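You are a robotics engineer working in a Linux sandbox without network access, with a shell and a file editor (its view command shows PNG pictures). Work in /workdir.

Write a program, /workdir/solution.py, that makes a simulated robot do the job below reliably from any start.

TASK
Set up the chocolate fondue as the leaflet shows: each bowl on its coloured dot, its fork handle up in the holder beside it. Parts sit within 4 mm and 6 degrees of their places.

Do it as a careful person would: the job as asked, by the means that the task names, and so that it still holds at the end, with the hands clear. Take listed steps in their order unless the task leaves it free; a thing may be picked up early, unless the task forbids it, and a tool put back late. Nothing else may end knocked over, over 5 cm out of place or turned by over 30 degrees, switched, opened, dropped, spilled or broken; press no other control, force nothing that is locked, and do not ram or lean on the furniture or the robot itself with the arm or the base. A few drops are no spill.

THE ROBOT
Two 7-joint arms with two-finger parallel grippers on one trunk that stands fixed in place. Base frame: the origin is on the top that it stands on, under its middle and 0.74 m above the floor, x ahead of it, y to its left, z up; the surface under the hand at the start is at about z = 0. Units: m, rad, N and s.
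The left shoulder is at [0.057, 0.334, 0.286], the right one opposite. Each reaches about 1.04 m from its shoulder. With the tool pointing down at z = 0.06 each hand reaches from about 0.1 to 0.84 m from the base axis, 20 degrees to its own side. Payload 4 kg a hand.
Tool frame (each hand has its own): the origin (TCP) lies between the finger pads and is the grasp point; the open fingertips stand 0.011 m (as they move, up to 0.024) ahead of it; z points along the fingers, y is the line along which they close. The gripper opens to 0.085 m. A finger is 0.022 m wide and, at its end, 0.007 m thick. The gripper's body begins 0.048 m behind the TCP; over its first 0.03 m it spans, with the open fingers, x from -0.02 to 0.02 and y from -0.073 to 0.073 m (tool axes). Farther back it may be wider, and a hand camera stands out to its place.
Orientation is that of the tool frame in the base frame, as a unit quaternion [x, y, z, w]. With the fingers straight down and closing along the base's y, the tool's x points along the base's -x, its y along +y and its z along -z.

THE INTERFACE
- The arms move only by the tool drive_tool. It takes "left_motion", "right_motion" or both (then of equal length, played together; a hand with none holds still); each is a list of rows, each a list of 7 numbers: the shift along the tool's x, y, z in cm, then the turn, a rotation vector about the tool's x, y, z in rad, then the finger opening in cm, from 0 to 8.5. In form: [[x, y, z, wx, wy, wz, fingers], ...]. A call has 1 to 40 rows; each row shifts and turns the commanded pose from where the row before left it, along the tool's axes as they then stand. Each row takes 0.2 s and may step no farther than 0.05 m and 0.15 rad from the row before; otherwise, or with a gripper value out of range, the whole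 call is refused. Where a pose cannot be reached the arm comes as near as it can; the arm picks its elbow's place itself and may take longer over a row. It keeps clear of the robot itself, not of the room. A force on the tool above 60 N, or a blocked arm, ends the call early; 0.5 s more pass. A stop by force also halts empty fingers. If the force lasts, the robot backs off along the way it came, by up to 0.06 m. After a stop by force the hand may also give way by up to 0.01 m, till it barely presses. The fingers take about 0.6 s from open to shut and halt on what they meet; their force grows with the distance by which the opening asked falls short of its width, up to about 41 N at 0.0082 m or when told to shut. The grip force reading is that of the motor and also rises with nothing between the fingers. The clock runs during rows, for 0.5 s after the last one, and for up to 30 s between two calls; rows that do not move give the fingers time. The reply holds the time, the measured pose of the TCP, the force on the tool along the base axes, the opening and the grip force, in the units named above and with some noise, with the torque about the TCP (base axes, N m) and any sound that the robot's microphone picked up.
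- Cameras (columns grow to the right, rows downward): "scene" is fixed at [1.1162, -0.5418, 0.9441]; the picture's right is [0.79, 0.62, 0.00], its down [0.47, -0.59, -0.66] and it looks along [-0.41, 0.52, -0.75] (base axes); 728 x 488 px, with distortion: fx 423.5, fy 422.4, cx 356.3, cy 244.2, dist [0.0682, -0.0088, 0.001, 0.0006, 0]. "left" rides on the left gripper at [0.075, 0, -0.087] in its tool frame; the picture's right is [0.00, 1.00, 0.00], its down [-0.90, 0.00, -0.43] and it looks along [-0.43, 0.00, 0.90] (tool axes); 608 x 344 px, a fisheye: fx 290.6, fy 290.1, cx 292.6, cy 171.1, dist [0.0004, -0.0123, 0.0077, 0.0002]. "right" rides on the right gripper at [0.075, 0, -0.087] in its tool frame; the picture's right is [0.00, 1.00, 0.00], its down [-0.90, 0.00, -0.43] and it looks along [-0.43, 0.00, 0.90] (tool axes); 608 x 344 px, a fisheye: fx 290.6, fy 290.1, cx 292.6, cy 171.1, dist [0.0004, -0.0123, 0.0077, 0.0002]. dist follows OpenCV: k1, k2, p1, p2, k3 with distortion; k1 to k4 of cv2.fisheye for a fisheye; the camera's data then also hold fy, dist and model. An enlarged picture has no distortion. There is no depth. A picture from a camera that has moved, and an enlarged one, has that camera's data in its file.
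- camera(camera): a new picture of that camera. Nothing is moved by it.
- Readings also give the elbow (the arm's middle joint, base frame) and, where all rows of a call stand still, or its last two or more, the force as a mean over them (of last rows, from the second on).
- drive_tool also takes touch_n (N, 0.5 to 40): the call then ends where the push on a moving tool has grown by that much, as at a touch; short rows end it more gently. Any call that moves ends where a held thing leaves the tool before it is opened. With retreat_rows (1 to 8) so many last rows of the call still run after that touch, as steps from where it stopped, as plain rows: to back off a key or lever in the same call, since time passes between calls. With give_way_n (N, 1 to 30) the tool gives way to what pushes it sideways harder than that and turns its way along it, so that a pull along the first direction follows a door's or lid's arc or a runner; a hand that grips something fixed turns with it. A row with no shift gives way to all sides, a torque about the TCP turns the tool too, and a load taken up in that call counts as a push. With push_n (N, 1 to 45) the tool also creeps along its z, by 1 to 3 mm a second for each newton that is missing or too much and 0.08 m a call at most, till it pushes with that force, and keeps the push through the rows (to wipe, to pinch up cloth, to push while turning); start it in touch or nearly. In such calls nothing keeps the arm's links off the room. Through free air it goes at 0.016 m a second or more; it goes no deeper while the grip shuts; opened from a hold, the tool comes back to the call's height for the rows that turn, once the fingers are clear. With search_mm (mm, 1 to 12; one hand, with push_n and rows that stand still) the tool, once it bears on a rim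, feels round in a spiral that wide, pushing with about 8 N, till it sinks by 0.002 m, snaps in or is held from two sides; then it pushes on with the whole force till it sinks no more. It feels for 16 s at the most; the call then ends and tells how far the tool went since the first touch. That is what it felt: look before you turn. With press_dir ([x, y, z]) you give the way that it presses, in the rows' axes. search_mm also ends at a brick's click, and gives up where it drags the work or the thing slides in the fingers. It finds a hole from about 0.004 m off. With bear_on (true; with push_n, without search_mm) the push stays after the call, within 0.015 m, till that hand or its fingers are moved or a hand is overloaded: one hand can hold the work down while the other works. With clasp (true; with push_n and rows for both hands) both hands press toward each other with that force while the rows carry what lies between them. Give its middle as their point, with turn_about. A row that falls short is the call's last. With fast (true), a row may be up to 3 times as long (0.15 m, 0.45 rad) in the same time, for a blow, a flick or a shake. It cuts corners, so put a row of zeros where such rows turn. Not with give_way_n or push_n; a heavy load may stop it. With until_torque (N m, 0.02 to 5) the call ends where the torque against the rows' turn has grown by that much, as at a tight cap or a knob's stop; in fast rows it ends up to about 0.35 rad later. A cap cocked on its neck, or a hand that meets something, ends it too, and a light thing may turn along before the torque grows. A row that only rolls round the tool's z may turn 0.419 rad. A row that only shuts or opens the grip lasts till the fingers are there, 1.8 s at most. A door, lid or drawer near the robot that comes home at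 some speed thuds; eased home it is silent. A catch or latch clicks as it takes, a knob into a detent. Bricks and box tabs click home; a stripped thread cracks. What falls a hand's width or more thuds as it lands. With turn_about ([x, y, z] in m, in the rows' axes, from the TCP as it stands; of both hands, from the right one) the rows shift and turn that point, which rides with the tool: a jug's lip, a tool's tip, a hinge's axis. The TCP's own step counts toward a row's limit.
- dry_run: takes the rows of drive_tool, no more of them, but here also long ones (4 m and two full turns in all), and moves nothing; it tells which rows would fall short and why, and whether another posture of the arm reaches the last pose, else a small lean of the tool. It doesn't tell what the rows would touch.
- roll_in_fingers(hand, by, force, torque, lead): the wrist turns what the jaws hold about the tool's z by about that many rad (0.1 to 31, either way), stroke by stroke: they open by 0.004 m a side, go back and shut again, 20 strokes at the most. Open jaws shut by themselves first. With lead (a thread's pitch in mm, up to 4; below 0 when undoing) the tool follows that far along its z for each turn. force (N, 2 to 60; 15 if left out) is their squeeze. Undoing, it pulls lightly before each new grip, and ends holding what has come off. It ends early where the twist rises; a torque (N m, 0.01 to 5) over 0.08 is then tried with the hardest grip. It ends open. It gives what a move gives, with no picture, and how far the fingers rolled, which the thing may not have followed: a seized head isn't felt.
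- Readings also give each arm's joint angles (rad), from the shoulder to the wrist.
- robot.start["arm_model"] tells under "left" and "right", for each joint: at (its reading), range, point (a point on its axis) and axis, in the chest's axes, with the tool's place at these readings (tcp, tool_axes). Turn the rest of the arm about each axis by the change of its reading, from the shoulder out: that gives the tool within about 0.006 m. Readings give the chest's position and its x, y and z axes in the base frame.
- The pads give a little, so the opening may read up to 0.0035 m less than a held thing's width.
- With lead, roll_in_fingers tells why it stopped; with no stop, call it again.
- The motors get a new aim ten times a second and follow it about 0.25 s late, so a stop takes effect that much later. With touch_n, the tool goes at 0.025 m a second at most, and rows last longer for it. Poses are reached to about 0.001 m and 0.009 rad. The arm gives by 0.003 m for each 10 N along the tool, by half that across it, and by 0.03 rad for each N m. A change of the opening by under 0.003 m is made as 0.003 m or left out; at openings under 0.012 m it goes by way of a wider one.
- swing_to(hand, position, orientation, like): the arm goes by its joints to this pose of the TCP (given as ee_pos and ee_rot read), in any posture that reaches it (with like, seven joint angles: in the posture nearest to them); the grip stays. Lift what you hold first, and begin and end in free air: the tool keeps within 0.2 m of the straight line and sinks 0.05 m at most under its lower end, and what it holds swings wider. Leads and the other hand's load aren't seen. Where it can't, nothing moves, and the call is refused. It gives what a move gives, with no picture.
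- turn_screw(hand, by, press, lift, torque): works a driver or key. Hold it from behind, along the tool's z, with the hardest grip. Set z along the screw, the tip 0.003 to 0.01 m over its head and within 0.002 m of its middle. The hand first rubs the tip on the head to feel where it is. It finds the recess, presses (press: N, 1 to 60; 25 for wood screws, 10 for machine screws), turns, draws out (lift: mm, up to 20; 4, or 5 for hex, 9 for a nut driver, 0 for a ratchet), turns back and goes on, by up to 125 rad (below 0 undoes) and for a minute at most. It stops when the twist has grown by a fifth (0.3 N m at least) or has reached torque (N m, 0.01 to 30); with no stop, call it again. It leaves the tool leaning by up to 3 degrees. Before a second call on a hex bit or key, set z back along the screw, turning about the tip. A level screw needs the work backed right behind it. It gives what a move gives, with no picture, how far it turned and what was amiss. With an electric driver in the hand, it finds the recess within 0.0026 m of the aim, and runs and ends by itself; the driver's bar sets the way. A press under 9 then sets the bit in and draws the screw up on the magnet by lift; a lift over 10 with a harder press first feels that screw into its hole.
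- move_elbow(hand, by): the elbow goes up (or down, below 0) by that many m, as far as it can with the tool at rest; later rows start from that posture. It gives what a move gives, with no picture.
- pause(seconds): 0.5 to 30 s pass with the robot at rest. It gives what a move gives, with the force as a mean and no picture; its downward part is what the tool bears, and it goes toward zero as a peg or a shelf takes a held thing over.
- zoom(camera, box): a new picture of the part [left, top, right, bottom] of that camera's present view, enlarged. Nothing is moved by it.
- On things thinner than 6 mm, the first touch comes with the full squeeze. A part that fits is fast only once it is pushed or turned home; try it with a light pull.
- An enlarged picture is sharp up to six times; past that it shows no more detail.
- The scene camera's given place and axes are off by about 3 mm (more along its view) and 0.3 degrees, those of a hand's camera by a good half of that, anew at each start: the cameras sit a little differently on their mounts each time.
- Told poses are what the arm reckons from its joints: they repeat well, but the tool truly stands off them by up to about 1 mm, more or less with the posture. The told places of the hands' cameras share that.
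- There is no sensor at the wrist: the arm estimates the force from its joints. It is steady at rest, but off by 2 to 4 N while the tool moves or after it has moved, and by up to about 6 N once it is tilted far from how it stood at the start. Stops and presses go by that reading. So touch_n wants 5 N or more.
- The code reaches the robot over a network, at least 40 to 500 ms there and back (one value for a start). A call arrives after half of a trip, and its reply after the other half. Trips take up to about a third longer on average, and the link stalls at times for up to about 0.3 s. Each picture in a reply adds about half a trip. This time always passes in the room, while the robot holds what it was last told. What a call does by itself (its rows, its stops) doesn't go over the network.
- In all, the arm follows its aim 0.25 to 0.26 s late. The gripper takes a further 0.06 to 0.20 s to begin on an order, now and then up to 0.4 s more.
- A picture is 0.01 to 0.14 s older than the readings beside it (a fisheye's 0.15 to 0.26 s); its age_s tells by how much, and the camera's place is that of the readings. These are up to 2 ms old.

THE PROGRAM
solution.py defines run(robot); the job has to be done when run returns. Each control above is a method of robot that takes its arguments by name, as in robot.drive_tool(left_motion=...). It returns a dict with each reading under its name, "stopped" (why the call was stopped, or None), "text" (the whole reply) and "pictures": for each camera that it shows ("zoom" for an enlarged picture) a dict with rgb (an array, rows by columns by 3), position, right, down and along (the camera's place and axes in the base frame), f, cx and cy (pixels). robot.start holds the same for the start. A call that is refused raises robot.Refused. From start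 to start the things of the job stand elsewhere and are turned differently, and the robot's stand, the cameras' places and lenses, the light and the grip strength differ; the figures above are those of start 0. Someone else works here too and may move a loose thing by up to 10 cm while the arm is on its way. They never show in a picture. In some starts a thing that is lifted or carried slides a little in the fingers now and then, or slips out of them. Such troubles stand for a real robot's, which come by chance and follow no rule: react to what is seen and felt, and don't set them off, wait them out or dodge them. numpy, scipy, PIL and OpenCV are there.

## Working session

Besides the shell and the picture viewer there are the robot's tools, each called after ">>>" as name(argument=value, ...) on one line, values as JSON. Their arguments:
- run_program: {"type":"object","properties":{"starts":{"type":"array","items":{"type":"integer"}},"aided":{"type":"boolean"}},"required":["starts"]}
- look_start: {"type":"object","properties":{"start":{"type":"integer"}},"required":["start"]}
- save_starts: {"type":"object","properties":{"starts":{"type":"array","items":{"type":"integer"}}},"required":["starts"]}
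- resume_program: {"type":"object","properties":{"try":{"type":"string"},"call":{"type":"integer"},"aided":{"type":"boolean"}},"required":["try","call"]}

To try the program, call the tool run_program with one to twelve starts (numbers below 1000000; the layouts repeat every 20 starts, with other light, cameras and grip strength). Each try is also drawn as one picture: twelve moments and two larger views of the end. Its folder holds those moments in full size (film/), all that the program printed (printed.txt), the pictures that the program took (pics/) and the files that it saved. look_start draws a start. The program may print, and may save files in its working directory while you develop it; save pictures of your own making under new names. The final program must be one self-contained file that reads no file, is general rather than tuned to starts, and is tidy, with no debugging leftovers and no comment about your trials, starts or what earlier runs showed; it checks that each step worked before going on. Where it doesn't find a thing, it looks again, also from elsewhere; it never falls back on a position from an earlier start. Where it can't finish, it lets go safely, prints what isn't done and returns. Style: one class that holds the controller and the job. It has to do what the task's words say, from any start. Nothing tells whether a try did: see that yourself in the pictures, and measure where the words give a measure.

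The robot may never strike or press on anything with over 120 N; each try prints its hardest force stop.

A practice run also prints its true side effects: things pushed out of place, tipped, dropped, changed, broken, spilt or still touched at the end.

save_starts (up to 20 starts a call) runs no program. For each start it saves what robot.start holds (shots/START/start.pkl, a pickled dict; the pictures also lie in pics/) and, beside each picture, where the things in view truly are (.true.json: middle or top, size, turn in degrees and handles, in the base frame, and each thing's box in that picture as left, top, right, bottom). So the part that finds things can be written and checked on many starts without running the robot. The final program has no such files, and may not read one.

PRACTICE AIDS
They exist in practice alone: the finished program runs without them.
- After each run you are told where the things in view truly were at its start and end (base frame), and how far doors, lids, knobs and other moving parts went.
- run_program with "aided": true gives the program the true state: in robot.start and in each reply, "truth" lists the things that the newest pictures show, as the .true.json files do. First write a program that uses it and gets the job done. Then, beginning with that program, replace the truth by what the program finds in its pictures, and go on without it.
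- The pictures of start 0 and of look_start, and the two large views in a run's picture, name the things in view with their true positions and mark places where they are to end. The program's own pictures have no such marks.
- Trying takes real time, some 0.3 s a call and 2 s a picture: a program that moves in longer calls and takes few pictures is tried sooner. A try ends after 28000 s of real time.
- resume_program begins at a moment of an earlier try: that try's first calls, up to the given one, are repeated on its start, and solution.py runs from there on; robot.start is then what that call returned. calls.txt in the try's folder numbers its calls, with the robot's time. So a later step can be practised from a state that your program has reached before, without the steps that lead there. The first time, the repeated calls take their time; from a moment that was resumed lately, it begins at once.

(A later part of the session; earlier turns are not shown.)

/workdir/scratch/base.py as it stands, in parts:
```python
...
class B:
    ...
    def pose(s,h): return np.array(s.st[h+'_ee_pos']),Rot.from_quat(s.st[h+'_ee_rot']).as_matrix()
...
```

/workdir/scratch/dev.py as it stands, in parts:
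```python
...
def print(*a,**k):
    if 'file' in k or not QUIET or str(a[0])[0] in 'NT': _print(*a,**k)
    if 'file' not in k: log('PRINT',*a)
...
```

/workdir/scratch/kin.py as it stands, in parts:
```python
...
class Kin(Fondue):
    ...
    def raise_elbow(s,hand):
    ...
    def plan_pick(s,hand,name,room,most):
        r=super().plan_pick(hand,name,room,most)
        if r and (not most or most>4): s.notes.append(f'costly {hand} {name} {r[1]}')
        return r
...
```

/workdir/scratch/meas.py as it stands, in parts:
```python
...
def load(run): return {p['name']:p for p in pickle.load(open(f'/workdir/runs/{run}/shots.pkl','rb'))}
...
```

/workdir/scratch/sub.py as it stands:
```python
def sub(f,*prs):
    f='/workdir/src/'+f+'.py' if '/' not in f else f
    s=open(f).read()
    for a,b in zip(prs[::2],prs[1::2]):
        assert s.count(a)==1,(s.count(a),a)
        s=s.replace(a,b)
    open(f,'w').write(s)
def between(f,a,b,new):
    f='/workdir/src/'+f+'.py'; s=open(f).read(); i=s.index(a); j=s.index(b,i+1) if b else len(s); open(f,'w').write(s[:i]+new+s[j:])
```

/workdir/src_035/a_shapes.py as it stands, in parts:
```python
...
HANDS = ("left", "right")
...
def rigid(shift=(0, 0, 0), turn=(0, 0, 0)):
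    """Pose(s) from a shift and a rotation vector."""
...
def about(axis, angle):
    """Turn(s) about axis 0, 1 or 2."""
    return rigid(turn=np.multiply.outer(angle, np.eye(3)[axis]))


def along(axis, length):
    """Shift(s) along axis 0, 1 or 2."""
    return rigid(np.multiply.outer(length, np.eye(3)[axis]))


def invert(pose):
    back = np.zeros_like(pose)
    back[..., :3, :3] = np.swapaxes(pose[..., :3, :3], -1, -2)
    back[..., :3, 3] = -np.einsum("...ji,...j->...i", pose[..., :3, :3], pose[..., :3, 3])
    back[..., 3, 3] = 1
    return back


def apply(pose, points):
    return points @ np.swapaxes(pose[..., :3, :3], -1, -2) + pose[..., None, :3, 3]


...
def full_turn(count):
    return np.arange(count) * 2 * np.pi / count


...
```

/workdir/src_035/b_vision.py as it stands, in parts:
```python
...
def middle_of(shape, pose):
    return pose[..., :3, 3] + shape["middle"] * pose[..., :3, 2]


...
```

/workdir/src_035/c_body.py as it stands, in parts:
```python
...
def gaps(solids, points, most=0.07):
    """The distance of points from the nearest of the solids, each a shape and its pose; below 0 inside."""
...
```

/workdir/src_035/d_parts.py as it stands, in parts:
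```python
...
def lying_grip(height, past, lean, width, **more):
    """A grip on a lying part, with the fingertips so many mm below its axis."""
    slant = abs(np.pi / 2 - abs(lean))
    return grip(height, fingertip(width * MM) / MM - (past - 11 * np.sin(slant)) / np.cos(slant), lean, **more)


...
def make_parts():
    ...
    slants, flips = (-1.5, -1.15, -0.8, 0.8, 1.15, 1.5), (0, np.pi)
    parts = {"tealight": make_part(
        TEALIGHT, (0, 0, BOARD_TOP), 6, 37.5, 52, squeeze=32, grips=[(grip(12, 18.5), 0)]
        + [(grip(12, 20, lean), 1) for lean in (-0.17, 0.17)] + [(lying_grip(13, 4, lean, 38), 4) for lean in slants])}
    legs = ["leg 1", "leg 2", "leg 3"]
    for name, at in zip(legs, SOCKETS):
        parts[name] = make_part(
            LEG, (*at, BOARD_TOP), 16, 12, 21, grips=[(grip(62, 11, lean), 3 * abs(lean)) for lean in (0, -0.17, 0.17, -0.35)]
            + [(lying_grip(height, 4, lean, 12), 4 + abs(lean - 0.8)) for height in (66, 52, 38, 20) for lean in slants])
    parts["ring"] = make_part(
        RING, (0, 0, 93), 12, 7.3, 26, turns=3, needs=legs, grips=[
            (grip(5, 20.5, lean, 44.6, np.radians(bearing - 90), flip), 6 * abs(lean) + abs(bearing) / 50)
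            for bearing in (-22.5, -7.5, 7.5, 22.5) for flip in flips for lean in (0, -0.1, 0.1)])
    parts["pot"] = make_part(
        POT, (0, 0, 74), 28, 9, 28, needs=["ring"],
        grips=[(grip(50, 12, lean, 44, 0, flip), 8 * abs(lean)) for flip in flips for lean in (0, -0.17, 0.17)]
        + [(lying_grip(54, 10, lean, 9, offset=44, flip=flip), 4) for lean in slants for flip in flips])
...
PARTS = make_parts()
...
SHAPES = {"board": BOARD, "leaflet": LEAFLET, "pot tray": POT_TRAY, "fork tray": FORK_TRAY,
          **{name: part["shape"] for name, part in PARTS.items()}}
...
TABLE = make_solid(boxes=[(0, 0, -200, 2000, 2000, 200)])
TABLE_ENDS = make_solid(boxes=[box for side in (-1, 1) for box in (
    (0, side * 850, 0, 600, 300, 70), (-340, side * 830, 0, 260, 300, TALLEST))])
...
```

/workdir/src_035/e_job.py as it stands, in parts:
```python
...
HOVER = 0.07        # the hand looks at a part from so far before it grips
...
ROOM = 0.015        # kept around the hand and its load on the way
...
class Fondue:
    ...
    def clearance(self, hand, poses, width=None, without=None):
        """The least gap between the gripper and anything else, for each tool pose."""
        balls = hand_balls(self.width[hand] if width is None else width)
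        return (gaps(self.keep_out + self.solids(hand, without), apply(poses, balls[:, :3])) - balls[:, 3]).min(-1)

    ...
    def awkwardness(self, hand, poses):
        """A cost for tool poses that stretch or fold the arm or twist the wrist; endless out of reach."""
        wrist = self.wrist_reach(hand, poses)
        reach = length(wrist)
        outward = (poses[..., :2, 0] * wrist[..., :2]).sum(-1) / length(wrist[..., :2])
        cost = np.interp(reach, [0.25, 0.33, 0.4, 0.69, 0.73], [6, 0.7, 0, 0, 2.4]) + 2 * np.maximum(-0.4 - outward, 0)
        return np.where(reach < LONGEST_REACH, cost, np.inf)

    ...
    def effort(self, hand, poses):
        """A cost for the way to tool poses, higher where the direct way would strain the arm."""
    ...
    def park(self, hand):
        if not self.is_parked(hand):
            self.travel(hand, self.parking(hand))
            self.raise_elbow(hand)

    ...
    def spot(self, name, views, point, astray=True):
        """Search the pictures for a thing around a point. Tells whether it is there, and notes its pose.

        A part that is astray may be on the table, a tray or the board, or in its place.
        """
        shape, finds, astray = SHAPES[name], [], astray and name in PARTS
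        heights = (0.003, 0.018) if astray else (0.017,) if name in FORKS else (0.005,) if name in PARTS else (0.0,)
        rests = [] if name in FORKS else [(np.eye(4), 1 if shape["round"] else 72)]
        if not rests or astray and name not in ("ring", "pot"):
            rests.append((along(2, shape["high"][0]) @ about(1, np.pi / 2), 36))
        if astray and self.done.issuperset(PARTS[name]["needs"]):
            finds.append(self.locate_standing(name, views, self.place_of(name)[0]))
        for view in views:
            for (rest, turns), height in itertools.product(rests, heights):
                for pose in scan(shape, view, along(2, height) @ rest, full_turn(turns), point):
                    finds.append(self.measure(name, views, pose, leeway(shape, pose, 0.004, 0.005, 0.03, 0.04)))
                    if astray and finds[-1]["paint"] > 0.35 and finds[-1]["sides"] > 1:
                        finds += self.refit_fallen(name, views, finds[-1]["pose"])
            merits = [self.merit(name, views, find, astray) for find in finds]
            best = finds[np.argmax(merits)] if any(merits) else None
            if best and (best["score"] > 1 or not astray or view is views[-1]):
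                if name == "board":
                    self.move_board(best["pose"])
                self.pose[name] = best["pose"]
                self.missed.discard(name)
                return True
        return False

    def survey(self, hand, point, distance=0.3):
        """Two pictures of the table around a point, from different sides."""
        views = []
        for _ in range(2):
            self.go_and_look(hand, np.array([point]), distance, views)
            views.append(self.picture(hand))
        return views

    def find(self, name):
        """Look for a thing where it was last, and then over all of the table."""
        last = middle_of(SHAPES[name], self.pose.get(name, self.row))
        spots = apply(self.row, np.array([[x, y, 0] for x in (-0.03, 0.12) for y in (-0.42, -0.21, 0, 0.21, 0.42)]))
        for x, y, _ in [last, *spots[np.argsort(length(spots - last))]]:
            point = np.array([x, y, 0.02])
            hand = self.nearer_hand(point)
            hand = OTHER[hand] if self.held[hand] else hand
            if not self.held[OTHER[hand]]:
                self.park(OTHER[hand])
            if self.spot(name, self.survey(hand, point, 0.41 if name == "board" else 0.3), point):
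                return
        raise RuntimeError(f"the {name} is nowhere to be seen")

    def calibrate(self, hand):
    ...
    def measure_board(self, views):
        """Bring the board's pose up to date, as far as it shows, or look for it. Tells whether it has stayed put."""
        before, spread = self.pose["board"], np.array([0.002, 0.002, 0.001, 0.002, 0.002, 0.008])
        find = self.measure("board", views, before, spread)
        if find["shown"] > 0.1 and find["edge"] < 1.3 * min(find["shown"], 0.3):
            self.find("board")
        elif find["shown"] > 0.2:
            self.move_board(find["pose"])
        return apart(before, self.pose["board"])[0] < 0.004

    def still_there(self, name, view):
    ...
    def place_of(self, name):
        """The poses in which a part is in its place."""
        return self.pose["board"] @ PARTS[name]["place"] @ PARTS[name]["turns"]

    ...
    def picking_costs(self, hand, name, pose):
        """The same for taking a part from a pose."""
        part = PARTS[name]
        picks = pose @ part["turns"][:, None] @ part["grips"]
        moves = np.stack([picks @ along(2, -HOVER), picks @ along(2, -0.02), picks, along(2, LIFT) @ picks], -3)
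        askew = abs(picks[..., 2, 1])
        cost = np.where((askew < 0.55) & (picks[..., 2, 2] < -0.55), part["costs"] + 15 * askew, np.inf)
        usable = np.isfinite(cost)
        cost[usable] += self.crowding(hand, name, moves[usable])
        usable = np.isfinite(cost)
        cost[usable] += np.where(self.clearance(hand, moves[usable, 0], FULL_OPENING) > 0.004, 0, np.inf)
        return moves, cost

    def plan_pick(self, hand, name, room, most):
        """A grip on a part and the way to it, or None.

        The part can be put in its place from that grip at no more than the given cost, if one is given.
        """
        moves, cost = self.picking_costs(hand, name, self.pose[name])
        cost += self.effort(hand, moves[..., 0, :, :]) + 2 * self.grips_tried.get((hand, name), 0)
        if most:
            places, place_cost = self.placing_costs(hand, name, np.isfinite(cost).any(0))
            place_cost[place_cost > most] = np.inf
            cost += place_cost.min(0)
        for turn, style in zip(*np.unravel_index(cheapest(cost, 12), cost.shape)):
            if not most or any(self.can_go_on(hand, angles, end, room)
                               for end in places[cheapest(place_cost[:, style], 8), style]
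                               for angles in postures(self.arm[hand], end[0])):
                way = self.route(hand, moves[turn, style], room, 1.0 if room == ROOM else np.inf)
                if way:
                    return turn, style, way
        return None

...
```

```bash
cd /workdir/scratch && sed -n 80,140p kin.py; nproc; cat > cov.py <<'E'
from rep import *
from multiprocessing import Pool
import collections
def setup(n,rnd):
    k=Kin(n,False); k.hands=''; k.pose=dict(k.true); b=k.pose['board']; k.row=b@about(2,np.pi*(b[:3,0]@b[:3,3]<0)); k.keep_out=[(TABLE,np.eye(4)),(TABLE_ENDS,k.row)]
    i=rnd.integers(3)+1
    for nm in ['tealight']+[f'leg {j}' for j in range(1,i)]: k.pose[nm]=k.place_of(nm)[0]; k.done.add(nm)
    name=f'leg {i}'; del k.pose[name]; B=PARTS[name]['balls']; sol=[(SHAPES[m],p) for m,p in k.pose.items()]+[(TABLE,np.eye(4))]
    def gap(P): return (gaps(sol,apply(P,B[:,:3]))-B[:,3]).min(-1)
    while True:
        z=rnd.choice([.018,0,.005],p=[.75,.15,.1])
        P=k.row@rigid([rnd.uniform(-.13,.13),rnd.uniform(-.3,.1),z+.0063],[0,0,rnd.uniform(0,6.3)])@about(1,np.pi/2)@along(2,-.04)
        if not 0<gap(P)<.0005 or gaps(sol,apply(P,np.array([[0,0,.04]])))[0]>.0066: continue
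        s=np.arange(0,rnd.uniform(0,.07),.0005); Q=P@along(1,s); g=gap(Q); j=np.argmax(g<0) if (g<0).any() else len(s)
        if j<len(s): j=max(1,j-int(rnd.exponential(6)))
        P=Q[j-1]
        if gaps(sol,apply(P,np.array([[0,0,.04]])))[0]>.0066: continue
        break
    k.pose[name]=P; k.true=dict(k.pose); return k,name,z
def one(a):
    n,s=a; k,name,z=setup(n,np.random.default_rng(1000*n+s)); fin=False; plan=None
    for h in HANDS: k.park(h)
    for h in ('right','left'):
        if np.isfinite(k.picking_costs(h,name,k.pose[name])[1]).any():
            fin=True; k.raise_elbow(h); plan=k.plan_pick(h,name,ROOM/3,None)
            if plan: break
    return n,s,z,fin,bool(plan),np.round((invert(k.row)@k.pose[name]@along(2,.04))[:2,3]*1000).tolist()
if __name__=='__main__':
    with Pool(int(os.environ.get('P',4))) as p: R_=p.map(one,[(n,s) for n in [0,1,2,23,4,5,6,7,28,*range(9,20)] for s in range(int(sys.argv[1]))],4)
    pickle.dump(R_,open('cov.pkl','wb'))
    print(sorted(collections.Counter((float(r[2]),r[3],r[4]) for r in R_).items()), 'ok %.3f'%np.mean([r[4] for r in R_]))
E
ls ../shots; time OMP_NUM_THREADS=1 P=$(nproc) python3 cov.py 10
```

```text
        if r is not None and room<ROOM: s.notes.append(f'tight {hand} {s.held[hand]} {s.gripping}')
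        return r
    def take_way(s,hand,goals):
        r=super().take_way(hand,goals)
        if r is None: s.notes.append(f'noway {hand} {s.held[hand]} {len(goals)}')
        return r
    def tip(s,name):
        a=s.random.uniform(0,6.3); P=s.place_of(name)[0]; s.true[name]=P@about(2,a)@along(0,-.002)@about(1,.122) if s.rightings[name]<TIPS else P
    def stand_fork(s,hand,name,goal):
        super().stand_fork(hand,name,goal); s.tip(name); s.hands+='%d'%round(np.degrees(np.arctan2(*goal[1::-1,2])))
    def right_fork(s,name):
        s.log('RIGHT',name); h=super().right_fork(name); s.tip(name); s.hands+=h[0].upper(); return h
    def clearance(s,hand,poses,width=None,without=None): return super().clearance(hand,poses,width,without)
    def plan_pick(s,hand,name,room,most):
        r=super().plan_pick(hand,name,room,most)
        if r and (not most or most>4): s.notes.append(f'costly {hand} {name} {r[1]}')
        return r
    def set_down(s,hand):
        s.hands+='_'; s.log('SETDOWN'); return super().set_down(hand)
    def put(s,hand,name):
        s.log('PUT',hand,name); s.hands=getattr(s,'hands','')+hand[0]; return super().put(hand,name)
def fit_mount(views,boards): return boards[0],np.eye(4)
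def one(n,v=False):
    import io,contextlib
    t=time.time(); k=Kin(n,v); out=io.StringIO()
    with contextlib.redirect_stdout(sys.stdout if v else out): k.work()
    return f"{n} board {np.round(k.true['board'][:2,3],2)} {k.hands} sw {k.swings} sim {k.rows*.2:.0f}s cpu {time.time()-t:.0f}s top {[int(z*1000) for z in k.carried.values()]} {[l for l in out.getvalue().strip().splitlines() if "t stand in" not in l][-4:]} {k.notes[:8]}"
if __name__=='__main__':
    if len(sys.argv)>1: print(one(int(sys.argv[1]),len(sys.argv)>2))
    else:
        from multiprocessing import Pool
        for r in Pool().imap(one,[23,28]+[n for n in range(20) if n not in (3,8)]): print(r,flush=True)
2
0
1
10
11
12
13
14
15
16
17
18
19
2
23
28
4
43
48
5
6
7
9
[((0.0, False, False), 14), ((0.0, True, True), 28), ((0.005, False, False), 2), ((0.005, True, True), 1), ((0.018, False, False), 9), ((0.018, True, True), 146)] ok 0.875
real	1m56.901s
user	1m51.890s
sys	0m4.935s
```

```bash
cd /workdir/scratch && cat > cov2.py <<'E'
from cov import *
import cov
R0=pickle.load(open('cov.pkl','rb')); bad=[r for r in R0 if not r[4]]
slants=(-1.5,-1.15,-.8,.8,1.15,1.5); H=(73,66,59,52,45,38,29,20,10,3)
for n,s,z,fin,ok,at in bad:
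    k,name,z=setup(n,np.random.default_rng(1000*n+s)); out=[]
    for past in (4,1.5):
        G=np.array([lying_grip(h,past,l,12) for h in H for l in slants])
        picks=k.pose[name]@about(2,full_turn(48))[:,None]@G; picks=picks[(abs(picks[...,2,1])<.55)&(picks[...,2,2]<-.55)]
        for op in (.021,.017):
            out.append(round(1000*k.clearance('right',picks,op,name).max(),1))
    print(n,s,z,at,out,[bool(np.isfinite(k.awkwardness(h,picks@along(2,-HOVER))).any()) for h in HANDS])
E
OMP_NUM_THREADS=1 python3 cov2.py
```

```text
0 7 0.0 [-114.0, 33.0] [np.float64(-1.2), np.float64(-0.1), np.float64(-1.8), np.float64(-0.1)] [True, True]
1 2 0.0 [-146.0, -239.0] [np.float64(0.4), np.float64(0.5), np.float64(2.7), np.float64(3.0)] [True, True]
2 0 0.0 [102.0, 69.0] [np.float64(-7.1), np.float64(-7.4), np.float64(-5.0), np.float64(-5.2)] [True, True]
2 3 0.018 [63.0, -45.0] [np.float64(2.6), np.float64(2.4), np.float64(5.1), np.float64(4.9)] [True, True]
2 8 0.0 [19.0, -161.0] [np.float64(-6.1), np.float64(-4.9), np.float64(-5.3), np.float64(-4.3)] [True, True]
23 3 0.018 [-80.0, 39.0] [np.float64(2.6), np.float64(2.6), np.float64(5.4), np.float64(4.1)] [True, True]
23 9 0.0 [-144.0, 2.0] [np.float64(-3.8), np.float64(-3.1), np.float64(-1.9), np.float64(-0.8)] [True, True]
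5 1 0.0 [-112.0, -67.0] [np.float64(-4.3), np.float64(-2.3), np.float64(-4.0), np.float64(-2.6)] [True, True]
5 5 0.0 [-107.0, -42.0] [np.float64(-6.2), np.float64(-5.1), np.float64(-5.2), np.float64(-4.1)] [True, True]
7 0 0.018 [-58.0, -25.0] [np.float64(0.4), np.float64(0.5), np.float64(2.9), np.float64(3.0)] [True, True]
28 2 0.0 [-115.0, -314.0] [np.float64(2.6), np.float64(2.4), np.float64(5.1), np.float64(4.9)] [True, True]
28 7 0.0 [-125.0, -305.0] [np.float64(-1.7), np.float64(-1.4), np.float64(-1.1), np.float64(-0.8)] [True, True]
9 2 0.018 [-3.0, -35.0] [np.float64(0.3), np.float64(0.5), np.float64(2.8), np.float64(2.8)] [True, True]
9 8 0.005 [104.0, -249.0] [np.float64(-1.5), np.float64(-1.4), np.float64(0.7), np.float64(1.0)] [True, True]
10 3 0.005 [81.0, -249.0] [np.float64(-2.1), np.float64(-2.5), np.float64(0.4), np.float64(-0.3)] [True, True]
11 9 0.018 [34.0, -63.0] [np.float64(2.7), np.float64(2.6), np.float64(5.2), np.float64(5.1)] [True, True]
14 4 0.018 [-5.0, -41.0] [np.float64(-1.0), np.float64(-0.3), np.float64(0.7), np.float64(1.1)] [True, True]
15 1 0.0 [-111.0, 98.0] [np.float64(-1.6), np.float64(-1.2), np.float64(0.8), np.float64(0.3)] [True, True]
15 3 0.0 [-6.0, -164.0] [np.float64(-3.6), np.float64(-2.2), np.float64(-2.4), np.float64(-0.7)] [True, True]
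15 5 0.0 [-102.0, -108.0] [np.float64(-5.2), np.float64(-5.2), np.float64(-2.7), np.float64(-2.8)] [True, True]
16 2 0.018 [64.0, -49.0] [np.float64(-0.1), np.float64(-0.1), np.float64(1.0), np.float64(1.0)] [True, True]
16 9 0.018 [-24.0, 29.0] [np.float64(-1.7), np.float64(-0.8), np.float64(0.1), np.float64(0.1)] [True, True]
18 1 0.018 [-80.0, 40.0] [np.float64(4.6), np.float64(4.8), np.float64(4.8), np.float64(4.6)] [True, True]
19 4 0.0 [-21.0, -162.0] [np.float64(-4.0), np.float64(-2.5), np.float64(-3.0), np.float64(-1.3)] [True, True]
19 9 0.0 [81.0, -163.0] [np.float64(2.7), np.float64(2.6), np.float64(4.7), np.float64(4.8)] [True, True]
```

```bash
cd /workdir && for n in 12 13 28; do grep -E "leaflet" runs/034_start$n/log.txt | cut -c1-150; echo; done; grep -E "spot leg 1|m1[6-8][0-9] " runs/034_start12/log.txt | cut -c1-150 | head -40
```

```text
  23.0 #10   m2 leaflet [2, 3] e0.76 p0.98 s0.64 d [-28.1, -4.6, -0.5] [0.0, -0.0, 9.7] err[18.4, 1.3, -6.3] tilt 0
  75.5 #31   m8 leaflet [9, 10] e0.12 p0.71 s0.64 d [11.6, 116.5, -1.7] [0.0, -0.0, -2.5] err[148.2, 160.1, -6.4] tilt 0
  87.5 #36   m9 leaflet [11, 12] e0.28 p0.47 s0.59 d [58.5, 106.5, -0.8] [-0.0, 0.1, 1.9] err[195.0, 149.9, -5.5] tilt 0

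  27.7 #12   m3 leaflet [2, 3] e0.88 p0.99 s0.56 d [-20.2, -73.0, 0.2] [0.0, -0.0, 0.9] err[18.9, 2.1, -2.2] tilt 0
  74.0 #29   m8 leaflet [9, 10] e0.91 p1.00 s0.52 d [-75.2, -83.7, 1.1] [0.0, -0.0, 1.2] err[20.5, 0.2, 0.4] tilt 0

  26.4 #12   m1 leaflet [2, 3] e0.84 p0.97 s0.71 d [36.0, 8.3, -0.6] [-0.1, 0.0, -4.7] err[11.0, -12.3, -1.2] tilt 0
  61.2 #27   m7 leaflet [9, 10] e0.77 p1.00 s0.72 d [-11.6, 69.3, 0.8] [-0.1, -0.1, -9.1] err[11.7, -16.3, -0.1] tilt 0

 156.2 #59  spot leg 1 True 0.8s [640.4, -304.0, 5.2]
 257.4 #98  spot leg 1 False 11.3s False
 275.0 #102   m160 leg 1 [30, 31] e0.52 p0.45 s0.99 d [-0.0, -0.0, 0.2] [-0.0, 0.0, 0.0] err[127.1, 89.5, 56.3] tilt 90
 275.0 #102   m161 leg 1 [30, 31] e0.25 p0.12 s0.99 d [1.0, -1.2, 3.4] [0.1, -0.7, -0.0] err[-11.1, 23.7, 15.9] tilt 0
 275.0 #102   m162 leg 1 [30, 31] e0.24 p0.24 s0.97 d [3.1, -4.1, -1.3] [0.1, -1.2, 0.0] err[-92.6, 130.7, 11.1] tilt 0
 275.0 #102   m163 leg 1 [30, 31] e0.24 p0.35 s0.98 d [1.2, 10.3, 0.8] [0.3, -0.2, -0.0] err[123.1, -5.6, 56.3] tilt 90
 275.0 #102   m164 leg 1 [30, 31] e0.37 p0.28 s0.96 d [-0.6, -3.0, 1.3] [-7.4, 0.5, -0.0] err[122.8, -3.0, 57.2] tilt 90
 275.0 #102   m165 leg 1 [30, 31] e0.33 p0.26 s0.95 d [-0.7, -0.4, -0.1] [-0.3, 0.6, -0.1] err[122.5, -3.2, 57.1] tilt 90
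 275.0 #102   m166 leg 1 [30, 31] e0.70 p0.28 s0.99 d [-0.1, 0.1, 0.1] [0.0, 0.1, -0.2] err[38.5, 268.3, 2.9] tilt 90
 275.0 #102   m167 leg 1 [30, 31] e0.59 p0.47 s0.99 d [7.0, 2.1, -3.9] [-0.0, -0.2, 0.2] err[34.2, 270.5, -1.1] tilt 90
 275.0 #102   m168 leg 1 [30, 31] e0.57 p0.55 s0.71 d [1.3, -0.1, -0.4] [-0.0, -1.8, -1.1] err[35.5, 271.2, -2.8] tilt 90
 275.0 #102   m169 leg 1 [30, 31] e0.58 p0.54 s0.65 d [-0.1, 0.0, -0.0] [-0.0, -0.4, -0.1] err[35.4, 271.4, -3.1] tilt 90
 275.0 #102   m170 leg 1 [30, 31] e0.60 p0.47 s0.70 d [-8.4, 1.4, -0.5] [0.0, 1.4, -1.3] err[37.7, 270.6, -2.6] tilt 90
 275.0 #102   m171 leg 1 [30, 31] e0.61 p0.48 s0.72 d [-2.0, 0.9, -0.8] [-0.0, -0.4, -0.6] err[35.7, 271.1, -3.2] tilt 90
 275.0 #102   m172 leg 1 [30, 31] e0.28 p0.44 s0.86 d [-0.8, 0.3, -1.5] [-0.0, -0.1, -1.5] err[-32.7, 33.1, -41.6] tilt 0
 275.0 #102   m173 leg 1 [30, 31] e0.32 p0.45 s0.86 d [9.0, 12.3, 5.0] [0.4, 2.1, 13.6] err[-24.5, 35.1, -35.0] tilt 0
 275.0 #102   m174 leg 1 [30, 31] e0.40 p0.51 s0.99 d [0.4, -3.5, 0.0] [-0.1, -0.8, -3.1] err[-24.1, 33.9, -35.6] tilt 0
 275.0 #102   m175 leg 1 [30, 31] e0.33 p0.59 s0.81 d [7.5, -5.2, 5.0] [0.0, 0.3, 10.0] err[-12.6, 33.1, -36.9] tilt 0
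 275.0 #102   m176 leg 1 [30, 31] e0.41 p0.59 s0.98 d [0.2, -0.3, -0.6] [-0.0, -0.5, 0.6] err[-12.4, 33.2, -37.1] tilt 0
 275.0 #102   m177 leg 1 [30, 31] e0.44 p0.16 s0.69 d [-0.0, 6.4, -6.2] [0.0, -0.5, -1.6] err[-13.7, 37.0, -45.8] tilt 0
 275.0 #102   m178 leg 1 [30, 31] e0.67 p0.13 s0.99 d [-1.0, 1.8, -2.6] [0.0, 0.1, -0.4] err[44.5, 259.8, 15.3] tilt 90
 275.0 #102   m179 leg 1 [30, 31] e0.43 p0.56 s0.61 d [1.5, 2.7, 2.1] [-0.0, -0.0, -0.1] err[144.0, 310.2, 20.1] tilt 90
 275.0 #102   m180 leg 1 [30, 31] e0.51 p0.47 s0.57 d [1.1, 8.6, 4.4] [-0.0, -4.9, 6.6] err[145.5, 313.8, 20.8] tilt 90
 275.0 #102   m181 leg 1 [30, 31] e0.52 p0.37 s0.59 d [-0.2, 0.3, -0.4] [0.0, -1.1, 0.9] err[145.4, 313.4, 19.7] tilt 90
 275.0 #102   m182 leg 1 [30, 31] e0.54 p0.28 s0.64 d [-12.3, -5.1, 1.4] [0.0, 2.1, 1.5] err[143.7, 306.1, 19.9] tilt 90
 275.0 #102   m183 leg 1 [30, 31] e0.56 p0.27 s0.62 d [-0.5, -0.5, 0.4] [0.0, 0.1, 0.2] err[143.2, 305.8, 20.3] tilt 90
 275.0 #102   m184 leg 1 [30, 31] e0.63 p0.16 s0.99 d [1.5, 2.3, -3.4] [-0.0, -0.3, 0.3] err[37.0, 260.6, 14.4] tilt 90
 275.0 #102   m185 leg 1 [30, 31] e0.50 p0.25 s0.67 d [-0.2, -1.0, 2.0] [0.0, 0.5, -0.2] err[149.6, 306.3, 19.7] tilt 90
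 275.0 #102  spot leg 1 True 16.9s [473.2, 201.8, 4.7]
 311.8 #112   m186 leg 1 [32, 33] e0.00 p0.00 s0.00 d [-0.0, 0.0, 0.0] [0.0, -0.0, 0.0] err[124.1, 91.7, 55.4] tilt 90
 311.8 #112   m187 leg 1 [32, 33] e0.00 p0.00 s0.00 d [-0.0, 0.0, 0.0] [0.0, -0.0, 0.0] err[124.1, 91.7, 55.4] tilt 90
 311.8 #112   m188 leg 1 [32, 33] e0.35 p0.24 s0.89 d [-1.0, 0.3, 0.2] [0.2, 0.1, -0.0] err[144.4, 275.9, 40.7] tilt 90
 311.8 #112   m189 leg 1 [32, 33] e0.38 p0.06 s0.84 d [7.7, -3.5, 4.3] [-0.6, 0.2, 0.0] err[132.8, 275.4, 44.8] tilt 90
 311.8 #112  spot leg 1 True 15.6s [478.3, 283.7, 15.4]
 343.4 #121  spot leg 1 True 15.8s [477.3, 313.7, 18.5]
 370.0 #126  spot leg 1 False 12.6s False
 390.1 #130  spot leg 1 True 15.4s [581.1, 250.8, 2.3]
 433.1 #143  spot leg 1 True 17.1s [583.3, 310.9, 3.8]
 467.2 #152  spot leg 1 False 13.7s False
 488.4 #156  spot leg 1 False 16.8s False
```

```bash
cd /workdir/scratch && cat cases.py cs.py; sed -n 1,213p ../src/b_vision.py
```

```text
"""collect first surveys after drops: cases.py runs/032*"""
import sys,re; sys.path.insert(0,'/workdir/scratch')
from vt import *
import os
out=pickle.load(open('/workdir/scratch/cases.pkl','rb')) if os.path.exists('/workdir/scratch/cases.pkl') else {}
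for d in sys.argv[1:]:
    D=pickle.load(open(d+'/dev.pkl','rb')); want=None
    for l in open(d+'/log.txt'):
        m=re.search(r'PRINT (.*?): the .* (was dropped|slipped out)',l)
        if m: want=m[1]
        m=re.search(r' m(\d+) (.*?) \[',l)
        if m and m[2]==want:
            M=D['meas'][int(m[1])]; out[d.split('/')[-1]+':'+m[1]]=dict(name=want,views=[D['views'][i] for i in M['views']],pose=M['pose']); want=None
pickle.dump(out,open('/workdir/scratch/cases.pkl','wb')); print(len(out))
"""cs.py FILTER : run spot on recorded cases"""
import sys; sys.path.insert(0,'/workdir/scratch')
from vt import *
C=pickle.load(open('/workdir/scratch/cases.pkl','rb'))
class R: start=pickle.load(open('/workdir/shots/0/start.pkl','rb'))
def key(name): return {'tealight':'tealight','ring':'pot ring','pot':'fondue pot'}.get(name) or ('black leg' if 'leg' in name else name.replace(' bowl',' dip bowl').replace(' fork',' fondue fork'))
def prep(k):
    c=C[k]; V=[dict(v) for v in c['views']]
    for v in V: v['rgb']=cv2.imdecode(v['rgb'],1); v['maps']={}; v['free']=hand_mask(v,v['width'],v['mount'])
    j=Fondue(R); j.pose=dict(c['pose']); j.missed={c['name']}; j.done=set(PARTS[c['name']]['needs']); return j,V,c['name']
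def one(k):
    j,V,name=prep(k); sh=SHAPES[name]; t=time.time(); pt=middle_of(sh,j.pose[name])*[1,1,0]+[0,0,.02]; ok=j.spot(name,V,pt); P=j.pose[name]
    c=apply(P,((sh['low']+sh['high'])/2)[None])[0]; ts=[t for v in V for t in v['truth'] or [] if key(name) in t['name']]
    f=j.measure(name,V,P,leeway(sh,P,.0005,.0005,.002,.002)); s='%s %s %s e%.2f p%.2f tilt %.0f'%(k,name,ok,f['edge'],f['paint'],np.degrees(np.arccos(min(P[2,2],1))))
    T=min(ts,key=lambda t:length(t['centre']-c)) if ts else None
    if T: s+=' true %d err %s'%(T['tilt'],np.round((c-T['centre'])*1000)); c=np.array(T['centre'])
    ims=[]
    for v in V:
        u=np.clip(pixels(v,apply(invert(v['pose']),c[None]))[0],[65,65],[540,278]); ims.append(draw(v,[(sh,P)] if ok else [],False,2,(u[0]-64,u[1]-64,u[0]+64,u[1]+64))[:255,:255])
    return s+' %.0fs'%(time.time()-t),ims,not ok or not T or T['tilt']>3
if __name__=='__main__':
    from multiprocessing import Pool
    ims=[]
    for s,im,odd in Pool().imap(one,[k for k in C if any(f in C[k]['name'] or f in k for f in sys.argv[1].split(','))]):
        print(s,'*'*odd); ims+=im*odd
    if ims: sheet(ims[:30],'/workdir/scratch/a.png',6)


# ---------------------------------------------------------------- pictures

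EDGE_BINS = 10
EDGE_ANGLE_WEIGHT = 3.0
# Hue (degrees), its width, and the least strength of each colour, in log ratios to the grey table.
HUES = {"red": (3, 15, 0.55), "pink": (25, 16, 0.25), "green": (-143, 30, 0.25), "blue": (125, 30, 0.25),
        "yellow": (-82, 12, 0.7), "wood": (-58, 16, 0.3), "brown": (-40, 16, 0.2), "cream": (-58, 35, 0.06)}


def pixels(view, points):
    """Where points, given in the camera's axes, show in its picture."""
    x, y, z = points[..., 0], points[..., 1], np.maximum(points[..., 2], 0.005)
    k = view.get("dist")
    if view.get("model") == "fisheye":
        r = np.hypot(x, y) + 1e-12
        t = np.arctan2(r, z)
        scale = t * np.polyval([*k[::-1], 1], t * t) / r
        u, v = x * scale, y * scale
    else:
        u, v = x / z, y / z
        if k is not None:
            r2 = np.minimum(u * u + v * v, 2.0)
            scale = 1 + r2 * (k[0] + r2 * (k[1] + r2 * k[4]))
            u, v = (u * scale + 2 * k[2] * u * v + k[3] * (r2 + 2 * u * u),
                    v * scale + 2 * k[3] * u * v + k[2] * (r2 + 2 * v * v))
    return np.stack([view["cx"] + view["f"] * u, view["cy"] + view.get("fy", view["f"]) * v], -1)


def told_pose(picture):
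    return axes_pose(picture["position"], [picture["right"], picture["down"], picture["along"]])


def colour_ratios(rgb):
    smooth = cv2.GaussianBlur(rgb.astype(np.float32), (0, 0), 1.0) + 4
    return np.log(smooth[..., 0] / smooth[..., 1]), np.log(smooth[..., 2] / smooth[..., 1]), smooth.mean(-1)


def colour_cast(rgb):
    red, blue, light = colour_ratios(rgb)
    grey = (abs(red) < 0.2) & (abs(blue) < 0.25) & (light > 70) & (light < 235)
    return (np.median(red[grey]), np.median(blue[grey])) if grey.mean() > 0.03 else (0.04, -0.07)


def likeness(view, colour):
    """For each pixel, how much it looks like the colour, from 0 to 1."""
    maps = view["maps"]
    if "ratios" not in maps:
        maps["ratios"] = colour_ratios(view["rgb"])
    if colour not in maps:
        red, blue, light = maps["ratios"]
        red, blue = red - view["cast"][0], blue - view["cast"][1]
        strength = np.hypot(red, blue)
        usual = np.median(light[view["free"]])
        if colour == "black":
            like = np.clip((0.95 - light / usual) / 0.4, 0, 1) * np.clip((0.5 - strength) / 0.25, 0, 1)
        elif colour == "any":
            like = np.clip((strength - 0.17) / 0.15, 0, 1)
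        else:
            hue, width, least = HUES[colour]
            off = (np.degrees(np.arctan2(blue, red)) - hue + 180) % 360 - 180
            like = np.exp(-0.5 * (off / width) ** 4) * np.clip(2.5 * strength / least - 1.5, 0, 1)
            if colour == "cream":
                like *= np.clip((0.55 - strength) / 0.2, 0, 1) * np.clip(2.5 * light / usual - 1.5, 0, 1)
        maps[colour] = like.astype(np.float32)
    return maps[colour]


def edge_key(places, angles):
    return np.concatenate([places, EDGE_ANGLE_WEIGHT * np.stack([np.cos(2 * angles), np.sin(2 * angles)], -1)], -1)


def edges_of(view):
    """The picture's edges: a search tree of their places and directions, and distance maps by direction."""
    maps = view["maps"]
    if "edges" not in maps:
        smooth = cv2.GaussianBlur(view["rgb"].astype(np.float32), (0, 0), view["blur"])
        gx, gy = cv2.Scharr(smooth, -1, 1, 0) / 32, cv2.Scharr(smooth, -1, 0, 1) / 32
        xx, xy, yy = (gx * gx).sum(-1), (gx * gy).sum(-1), (gy * gy).sum(-1)
        size = np.sqrt(np.hypot(xx - yy, 2 * xy))
        angle = 0.5 * np.arctan2(2 * xy, xx - yy)
        least = np.maximum(0.016 * (smooth.mean(-1) + 25), 2.6 * np.median(size))
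        rows, cols = np.indices(size.shape, dtype=np.float32)
        ahead, behind = (cv2.remap(size, cols + s * np.cos(angle), rows + s * np.sin(angle), cv2.INTER_LINEAR,
                                   borderMode=cv2.BORDER_REPLICATE) for s in (1, -1))
        crest = (size > ahead) & (size >= behind) & (size > least) & view["free"]
        _, labels, stats, _ = cv2.connectedComponentsWithStats(crest.astype(np.uint8))
        crest &= stats[labels, cv2.CC_STAT_AREA] >= 7
        crest[0, 0] = True
        nudge = 0.5 * (ahead - behind)[crest] / np.maximum((2 * size - ahead - behind)[crest], 1e-6)
        found = angle[crest]
        places = np.stack([cols[crest] + nudge * np.cos(found), rows[crest] + nudge * np.sin(found)], 1)
        distances = []
        for middle in np.arange(EDGE_BINS) * np.pi / EDGE_BINS:
            alike = crest & (abs(np.cos(angle - middle)) > np.cos(0.36))
            distances.append(cv2.distanceTransform((~alike).astype(np.uint8), cv2.DIST_L2, 3))
        maps["edges"] = cKDTree(edge_key(places, found)), np.array(distances)
    return maps["edges"]


def cells(view, places):
    """Row and column of picture places, and whether they are in the picture and not behind the own hand."""
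    height, width = view["free"].shape
    cols, rows = np.rint(np.clip(places, -5, 5000)).astype(int).T
    inside = (cols > 1) & (cols < width - 2) & (rows > 1) & (rows < height - 2)
    rows, cols = (rows * inside).T, (cols * inside).T
    return rows, cols, inside.T & view["free"][rows, cols]


def outline(shape, view, relative):
    """The outline of a shape at poses in the camera's axes.

    Gives its points, their places, normal directions and metres per pixel, and which face the camera.
    """
    eye = invert(relative)[:, None, :3, 3]
    edges, walls = shape["edges"], shape["walls"]
    sight = eye - edges[:, :3]
    facing = np.maximum((sight * edges[:, 6:9]).sum(-1), (sight * edges[:, 9:]).sum(-1)) > 0
    off = eye[..., :2] - walls[:, :2]
    share = walls[:, 3] / np.maximum(length(off), 1e-6)
    bearing = np.arctan2(off[..., 1], off[..., 0]) + walls[:, 4] * np.arccos(np.minimum(share, 1))
    sides = walls[:, :3] + walls[:, 3:4] * np.stack([np.cos(bearing), np.sin(bearing), 0 * bearing], -1)
    points = np.concatenate([np.broadcast_to(edges[:, :3], sight.shape), sides], 1)
    ways = np.vstack([edges[:, 3:6], np.tile([0, 0, 1.0], (len(walls), 1))])
    seen = apply(relative, points)
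    places = pixels(view, seen)
    way = pixels(view, apply(relative, points + 0.3 * MM * ways)) - places
    angles = np.arctan2(way[..., 0], -way[..., 1])
    return points, places, angles, np.maximum(seen[..., 2], 0.02) / view["f"], np.hstack([facing, share < 0.9])


def paint_score(shape, view, poses):
    """How well the colours in the picture agree with the shape at each pose."""
    relative = invert(view["pose"]) @ poses
    score = 0.0
    for colour, points, weight in shape["spots"]:
        rows, cols, visible = cells(view, pixels(view, apply(relative, points)))
        shown = np.maximum(visible.sum(1), 0.5 * len(points))
        score = score + weight * (likeness(view, colour)[rows, cols] * visible).sum(1) / shown
    return score


def edge_score(shape, view, poses, slack=0.0):
    """The share of the shape's outline in view that lies on edges of the picture, and the share in view."""
    _, places, angles, scale, facing = outline(shape, view, invert(view["pose"]) @ poses)
    rows, cols, visible = cells(view, places)
    visible &= facing & view.get("in_sight", True)
    bins = np.rint(angles * EDGE_BINS / np.pi).astype(int) % EDGE_BINS
    off = edges_of(view)[1][bins, rows, cols] / np.maximum(max(slack, 0.3 * MM) / scale, 1.5)
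    count = visible.sum(1)
    on_edge = (np.exp(-0.5 * off * off) * visible).sum(1)
    return on_edge / np.maximum(count, 0.3 * facing.sum(1) + 1), count / (facing.sum(1) + 1)


def moved(base, pivot, change):
    return pivot @ rigid(change[..., :3], change[..., 3:6]) @ invert(pivot) @ base


def settle(shape, views, base, pivot, change, spread, reach):
    """Draw the shape onto the nearest edges, from several starts at once.

    A change is a shift and a turn in the pivot's axes; six more numbers move the camera on its
    mount. The spread tells how large each of them is expected to be, with 0 for those that are fixed.
    """
    free = np.flatnonzero(spread)
    probes = np.vstack([np.zeros(len(spread)), 1e-5 * np.eye(len(spread))[free]])
    change = change.copy()
    for gate in np.r_[np.geomspace(max(reach, 0.4 * MM), 0.3 * MM, 8), [0.3 * MM] * 3]:
        trials = change + probes[:, None]
        poses = moved(base, pivot, trials)
        mount = rigid(trials[..., 6:9], trials[..., 9:]) if len(spread) > 6 else np.eye(4)
        matrix = np.tile(np.diag(spread[free] ** -2.0), (len(change), 1, 1))
        pull = -change[:, free] / spread[free] ** 2
        for view in views:
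            relative = invert(view["pose"] @ mount) @ poses
            points, places, angles, scale, facing = outline(shape, view, relative[0])
            tree = edges_of(view)[0]
            nearest = tree.data[tree.query(edge_key(np.clip(places, -999, 4999), angles))[1]]
            normal = np.stack([np.cos(angles), np.sin(angles)], -1) * scale[..., None]
            off = ((nearest[..., :2] - places) * normal).sum(-1)
            width = np.maximum(gate, 1.1 * scale)
            alike = length(nearest[..., 2:] - edge_key(places, angles)[..., 2:]) < EDGE_ANGLE_WEIGHT
            near = length(nearest[..., :2] - places) * scale < 2.5 * width
            visible = cells(view, places)[2] & facing & view.get("in_sight", True)
            weight = (visible & alike & near) / (1 + (2 * off / width) ** 2) ** 2
            weight = weight / (0.5 * width) ** 2 * 20 / len(points[0])
            slope = ((pixels(view, apply(relative[1:], points)) - places) * normal).sum(-1) / 1e-5
            matrix += np.einsum("ikp,kp,jkp->kij", slope, weight, slope)
            pull += np.einsum("ikp,kp->ki", slope, weight * off)
        change[:, free] += np.linalg.solve(matrix, pull[..., None])[..., 0]
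    return change


def rate(shape, views, poses, slack=0.0):
    """Edge agreement and colour agreement of poses over several pictures, and the share in view in each."""
    edge, shown = np.array([edge_score(shape, view, poses, slack) for view in views]).transpose(1, 0, 2)
    paint = np.array([paint_score(shape, view, poses) for view in views])
    weight = (shown + 1e-3) / (shown + 1e-3).sum(0)
    return (edge * weight).sum(0), (paint * weight).sum(0), shown.T


def middle_of(shape, pose):
    return pose[..., :3, 3] + shape["middle"] * pose[..., :3, 2]


def leeway(shape, pose, level, height, tilt, heading):
    """The spread of a resting thing's pose in its own axes."""
    upward = pose[2, :3] ** 2
    turns = (tilt + (heading - tilt) * upward) * [1, 1, not shape["round"]]
    return np.r_[level + (height - level) * upward, turns]
```

```bash
cd /workdir/scratch && python3 cases.py ../runs/034* ../runs/033* && time OMP_NUM_THREADS=1 python3 cs.py leg 2>&1 | cut -c1-110
```

```text
108
032_start0:87 leg 1 True e0.77 p0.82 tilt 1 true 0 err [-0.  1. -1.] 8s 
032_start0:121 leg 3 True e0.84 p0.81 tilt 0 true 0 err [ 0.  1. -1.] 11s 
032_start14:80 leg 1 True e0.72 p0.43 tilt 90 true 90 err [ 0. -0. -1.] 25s *
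032_start14:136 leg 3 True e0.73 p0.81 tilt 1 true 0 err [1. 0. 0.] 12s 
032_start19:293 leg 1 True e0.73 p0.46 tilt 90 true 90 err [-1. -1. -1.] 17s *
032_start23:112 leg 1 True e0.76 p0.78 tilt 0 true 0 err [ 1.  2. -1.] 9s 
032_start23:139 leg 2 True e0.72 p0.68 tilt 96 true 96 err [-0.  1. -1.] 17s *
032_start4:111 leg 1 True e0.76 p0.75 tilt 1 true 0 err [ 0.  0. -4.] 11s 
032_start4:146 leg 3 True e0.77 p0.87 tilt 1 true 0 err [0. 1. 1.] 9s 
032_start9:81 leg 1 True e0.75 p0.90 tilt 0 true 0 err [ 1.  0. -1.] 14s 
032_start9:110 leg 2 True e0.79 p0.70 tilt 0 true 0 err [ 0.  1. -0.] 7s 
032_start9:138 leg 3 True e0.75 p0.62 tilt 91 true 90 err [-0. -0. -2.] 25s *
032_start19:356 leg 1 False e0.58 p0.68 tilt 90 true 90 err [-6. -9. -6.] 13s *
033_start1:85 leg 1 True e0.71 p0.43 tilt 90 true 90 err [0. 1. 0.] 17s *
033_start1:169 leg 2 True e0.65 p0.62 tilt 91 true 97 err [-1.  1.  1.] 16s *
033_start1:351 leg 3 True e0.72 p0.62 tilt 91 true 90 err [-1. -0.  1.] 17s *
033_start11:84 leg 1 True e0.67 p0.61 tilt 2 true 0 err [-2. -1. -1.] 21s 
033_start11:187 leg 2 True e0.67 p0.64 tilt 90 true 90 err [-1. -2. -2.] 18s *
033_start11:287 leg 3 True e0.74 p0.49 tilt 102 true 104 err [ 1. -0. -3.] 22s *
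033_start11:459 leg 3 True e0.77 p0.69 tilt 90 true 90 err [ 1.  0. -1.] 8s *
033_start11:496 leg 3 True e0.81 p0.72 tilt 90 true 90 err [ 0.  0. -3.] 10s *
033_start12:94 leg 1 True e0.73 p0.63 tilt 91 true 92 err [-0. -1. -2.] 17s *
033_start12:1813 leg 3 True e0.74 p0.40 tilt 106 true 107 err [ 2.  0. -3.] 16s *
033_start12:1975 leg 3 True e0.74 p0.62 tilt 107 true 108 err [ 2.  0. -3.] 13s *
033_start12:2037 leg 3 True e0.69 p0.52 tilt 90 true 90 err [ 2. -0. -1.] 13s *
033_start17:92 leg 1 True e0.74 p0.50 tilt 90 true 103 err [ 0.  0. -4.] 16s *
033_start17:461 leg 2 True e0.67 p0.65 tilt 90 true 90 err [ 1.  1. -2.] 14s *
033_start17:540 leg 3 True e0.83 p0.47 tilt 90 true 90 err [ 0.  0. -2.] 10s *
033_start28:146 leg 1 True e0.72 p0.77 tilt 90 true 90 err [-1. -0. -1.] 10s *
033_start28:201 leg 2 True e0.62 p0.55 tilt 90 true 90 err [-0.  1. -2.] 22s *
033_start6:83 leg 1 True e0.71 p0.66 tilt 90 true 90 err [ 1.  0. -1.] 11s *
033_start6:188 leg 2 True e0.76 p0.61 tilt 84 true 85 err [-0. -1. -4.] 20s *
033_start6:298 leg 3 True e0.72 p0.65 tilt 90 true 90 err [ 1. -1.  1.] 18s *
034_start1:72 leg 1 True e0.77 p0.61 tilt 90 true 90 err [ 0.  1. -1.] 8s *
034_start1:118 leg 2 True e0.75 p0.69 tilt 90 true 90 err [-1.  1.  1.] 11s *
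034_start1:178 leg 3 True e0.74 p0.58 tilt 90 true 90 err [-0.  1. -2.] 17s *
034_start10:69 leg 1 True e0.73 p0.67 tilt 90 true 90 err [-1.  1. -1.] 15s *
034_start10:148 leg 2 True e0.76 p0.71 tilt 95 true 96 err [-1.  0.  1.] 8s *
034_start10:263 leg 3 True e0.59 p0.32 tilt 97 true 0 err [ -52. -124.  -51.] 16s 
034_start12:84 leg 1 False e0.07 p0.07 tilt 11 true 90 err [130.  92. 156.] 9s *
034_start12:698 leg 2 True e0.75 p0.82 tilt 90 true 90 err [ 1. -0. -1.] 10s *
034_start12:1035 leg 3 True e0.71 p0.51 tilt 90 true 90 err [ 2.  1. -0.] 16s *
034_start13:88 leg 1 True e0.74 p0.50 tilt 90 true 90 err [-1.  1. -0.] 15s *
034_start13:172 leg 2 True e0.73 p0.47 tilt 91 true 90 err [-1.  2.  0.] 20s *
034_start13:280 leg 3 True e0.76 p0.52 tilt 90 true 90 err [-0. -0. -0.] 17s *
034_start17:71 leg 1 True e0.65 p0.69 tilt 90 true 90 err [ 1.  0. -2.] 12s *
034_start17:449 leg 2 True e0.71 p0.62 tilt 90 true 90 err [-0.  1. -1.] 15s *
034_start17:526 leg 3 True e0.82 p0.74 tilt 90 true 90 err [ 1.  0. -1.] 11s *
034_start2:83 leg 1 True e0.84 p0.65 tilt 90 true 90 err [1. 2. 2.] 9s *
034_start2:164 leg 2 True e0.86 p0.69 tilt 90 true 90 err [-1. -1.  0.] 9s *
034_start2:213 leg 3 True e0.70 p0.57 tilt 90 true 90 err [ 2. -0. -1.] 13s *
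034_start28:86 leg 1 True e0.82 p0.76 tilt 89 true 90 err [ 1.  1. -3.] 13s *
034_start28:485 leg 2 True e0.78 p0.60 tilt 90 true 90 err [ 0.  0. -2.] 10s *
034_start28:798 leg 3 True e0.79 p0.70 tilt 90 true 90 err [ 1.  1. -1.] 11s *
034_start5:75 leg 1 True e0.66 p0.61 tilt 90 true 90 err [ 1.  1. -0.] 21s *
034_start5:221 leg 2 True e0.61 p0.70 tilt 90 true 90 err [ 0.  1. -1.] 17s *
034_start5:744 leg 3 True e0.74 p0.57 tilt 88 true 90 err [0. 0. 1.] 18s *
real	6m51.213s
user	12m58.884s
sys	0m21.266s
```

```bash
cd /workdir/scratch && cat > ed.py <<'E'
from sub import *
sub('d_parts',
'''            + [(lying_grip(height, 4, lean, 12), 4 + abs(lean - 0.8)) for height in (66, 52, 38, 20) for lean in slants])''',
'''            + [(lying_grip(height, past, lean, 12), cost + abs(lean - 0.8) + (height > 70))
               for height in (73, 66, 59, 52, 45, 38, 29, 20, 11, 3) for past, cost in ((4, 4), (1.5, 5.5)) for lean in slants])''')
sub('e_job',
'''        cost += self.effort(hand, moves[..., 0, :, :]) + 2 * self.grips_tried.get((hand, name), 0)
''','''        usable = np.isfinite(cost)
        if not usable.any():
            return None
        cost[usable] += self.effort(hand, moves[usable, 0])
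        cost += 2 * self.grips_tried.get((hand, name), 0)
''',
'''        self.find("board")
        board = self.pose["board"]
''','''        self.find("board")
        if "leaflet" in self.pose:
            return
        board = self.pose["board"]
''',
'''"""Search the pictures for a thing around a point. Tells whether it is there, and notes its pose.''',
'''"""Search the pictures for a thing around a point, and note its pose. Tells how well it fits; 0 if it isn't there.''',
'''                self.missed.discard(name)
                return True
        return False
''','''                self.missed.discard(name)
                return best["score"]
        return 0
''',
'''        """Look for a thing where it was last, and then over all of the table."""
        last = middle_of(SHAPES[name], self.pose.get(name, self.row))
''','''        """Look for a thing where it was last, and then over all of the table until it shows clearly."""
        last, doubtful = middle_of(SHAPES[name], self.pose.get(name, self.row)), {}
''',
'''            if self.spot(name, self.survey(hand, point, 0.41 if name == "board" else 0.3), point):
                return
        raise RuntimeError(f"the {name} is nowhere to be seen")
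''','''            score = self.spot(name, self.survey(hand, point, 0.41 if name == "board" else 0.3), point)
            if score > 0.83:
                return
            if score:
                doubtful[score] = self.pose[name]
        if not doubtful:
            raise RuntimeError(f"the {name} is nowhere to be seen")
        self.pose[name] = doubtful[max(doubtful)]
''')
E
python3 ed.py && time OMP_NUM_THREADS=1 P=2 python3 cov.py 10; python3 - <<'E'
import pickle
print([r for r in pickle.load(open('/workdir/scratch/cov.pkl','rb')) if not r[4]])
E
```

```text
[((0.0, False, False), 9), ((0.0, True, True), 33), ((0.005, True, True), 3), ((0.018, True, True), 155)] ok 0.955
[(0, 7, np.float64(0.0), False, False, [-114.0, 33.0]), (2, 0, np.float64(0.0), False, False, [102.0, 69.0]), (2, 8, np.float64(0.0), False, False, [19.0, -161.0]), (23, 9, np.float64(0.0), False, False, [-144.0, 2.0]), (5, 1, np.float64(0.0), False, False, [-112.0, -67.0]), (5, 5, np.float64(0.0), False, False, [-107.0, -42.0]), (15, 3, np.float64(0.0), False, False, [-6.0, -164.0]), (15, 5, np.float64(0.0), False, False, [-102.0, -108.0]), (19, 4, np.float64(0.0), False, False, [-21.0, -162.0])]
real	3m26.416s
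user	6m21.892s
sys	0m23.149s
```

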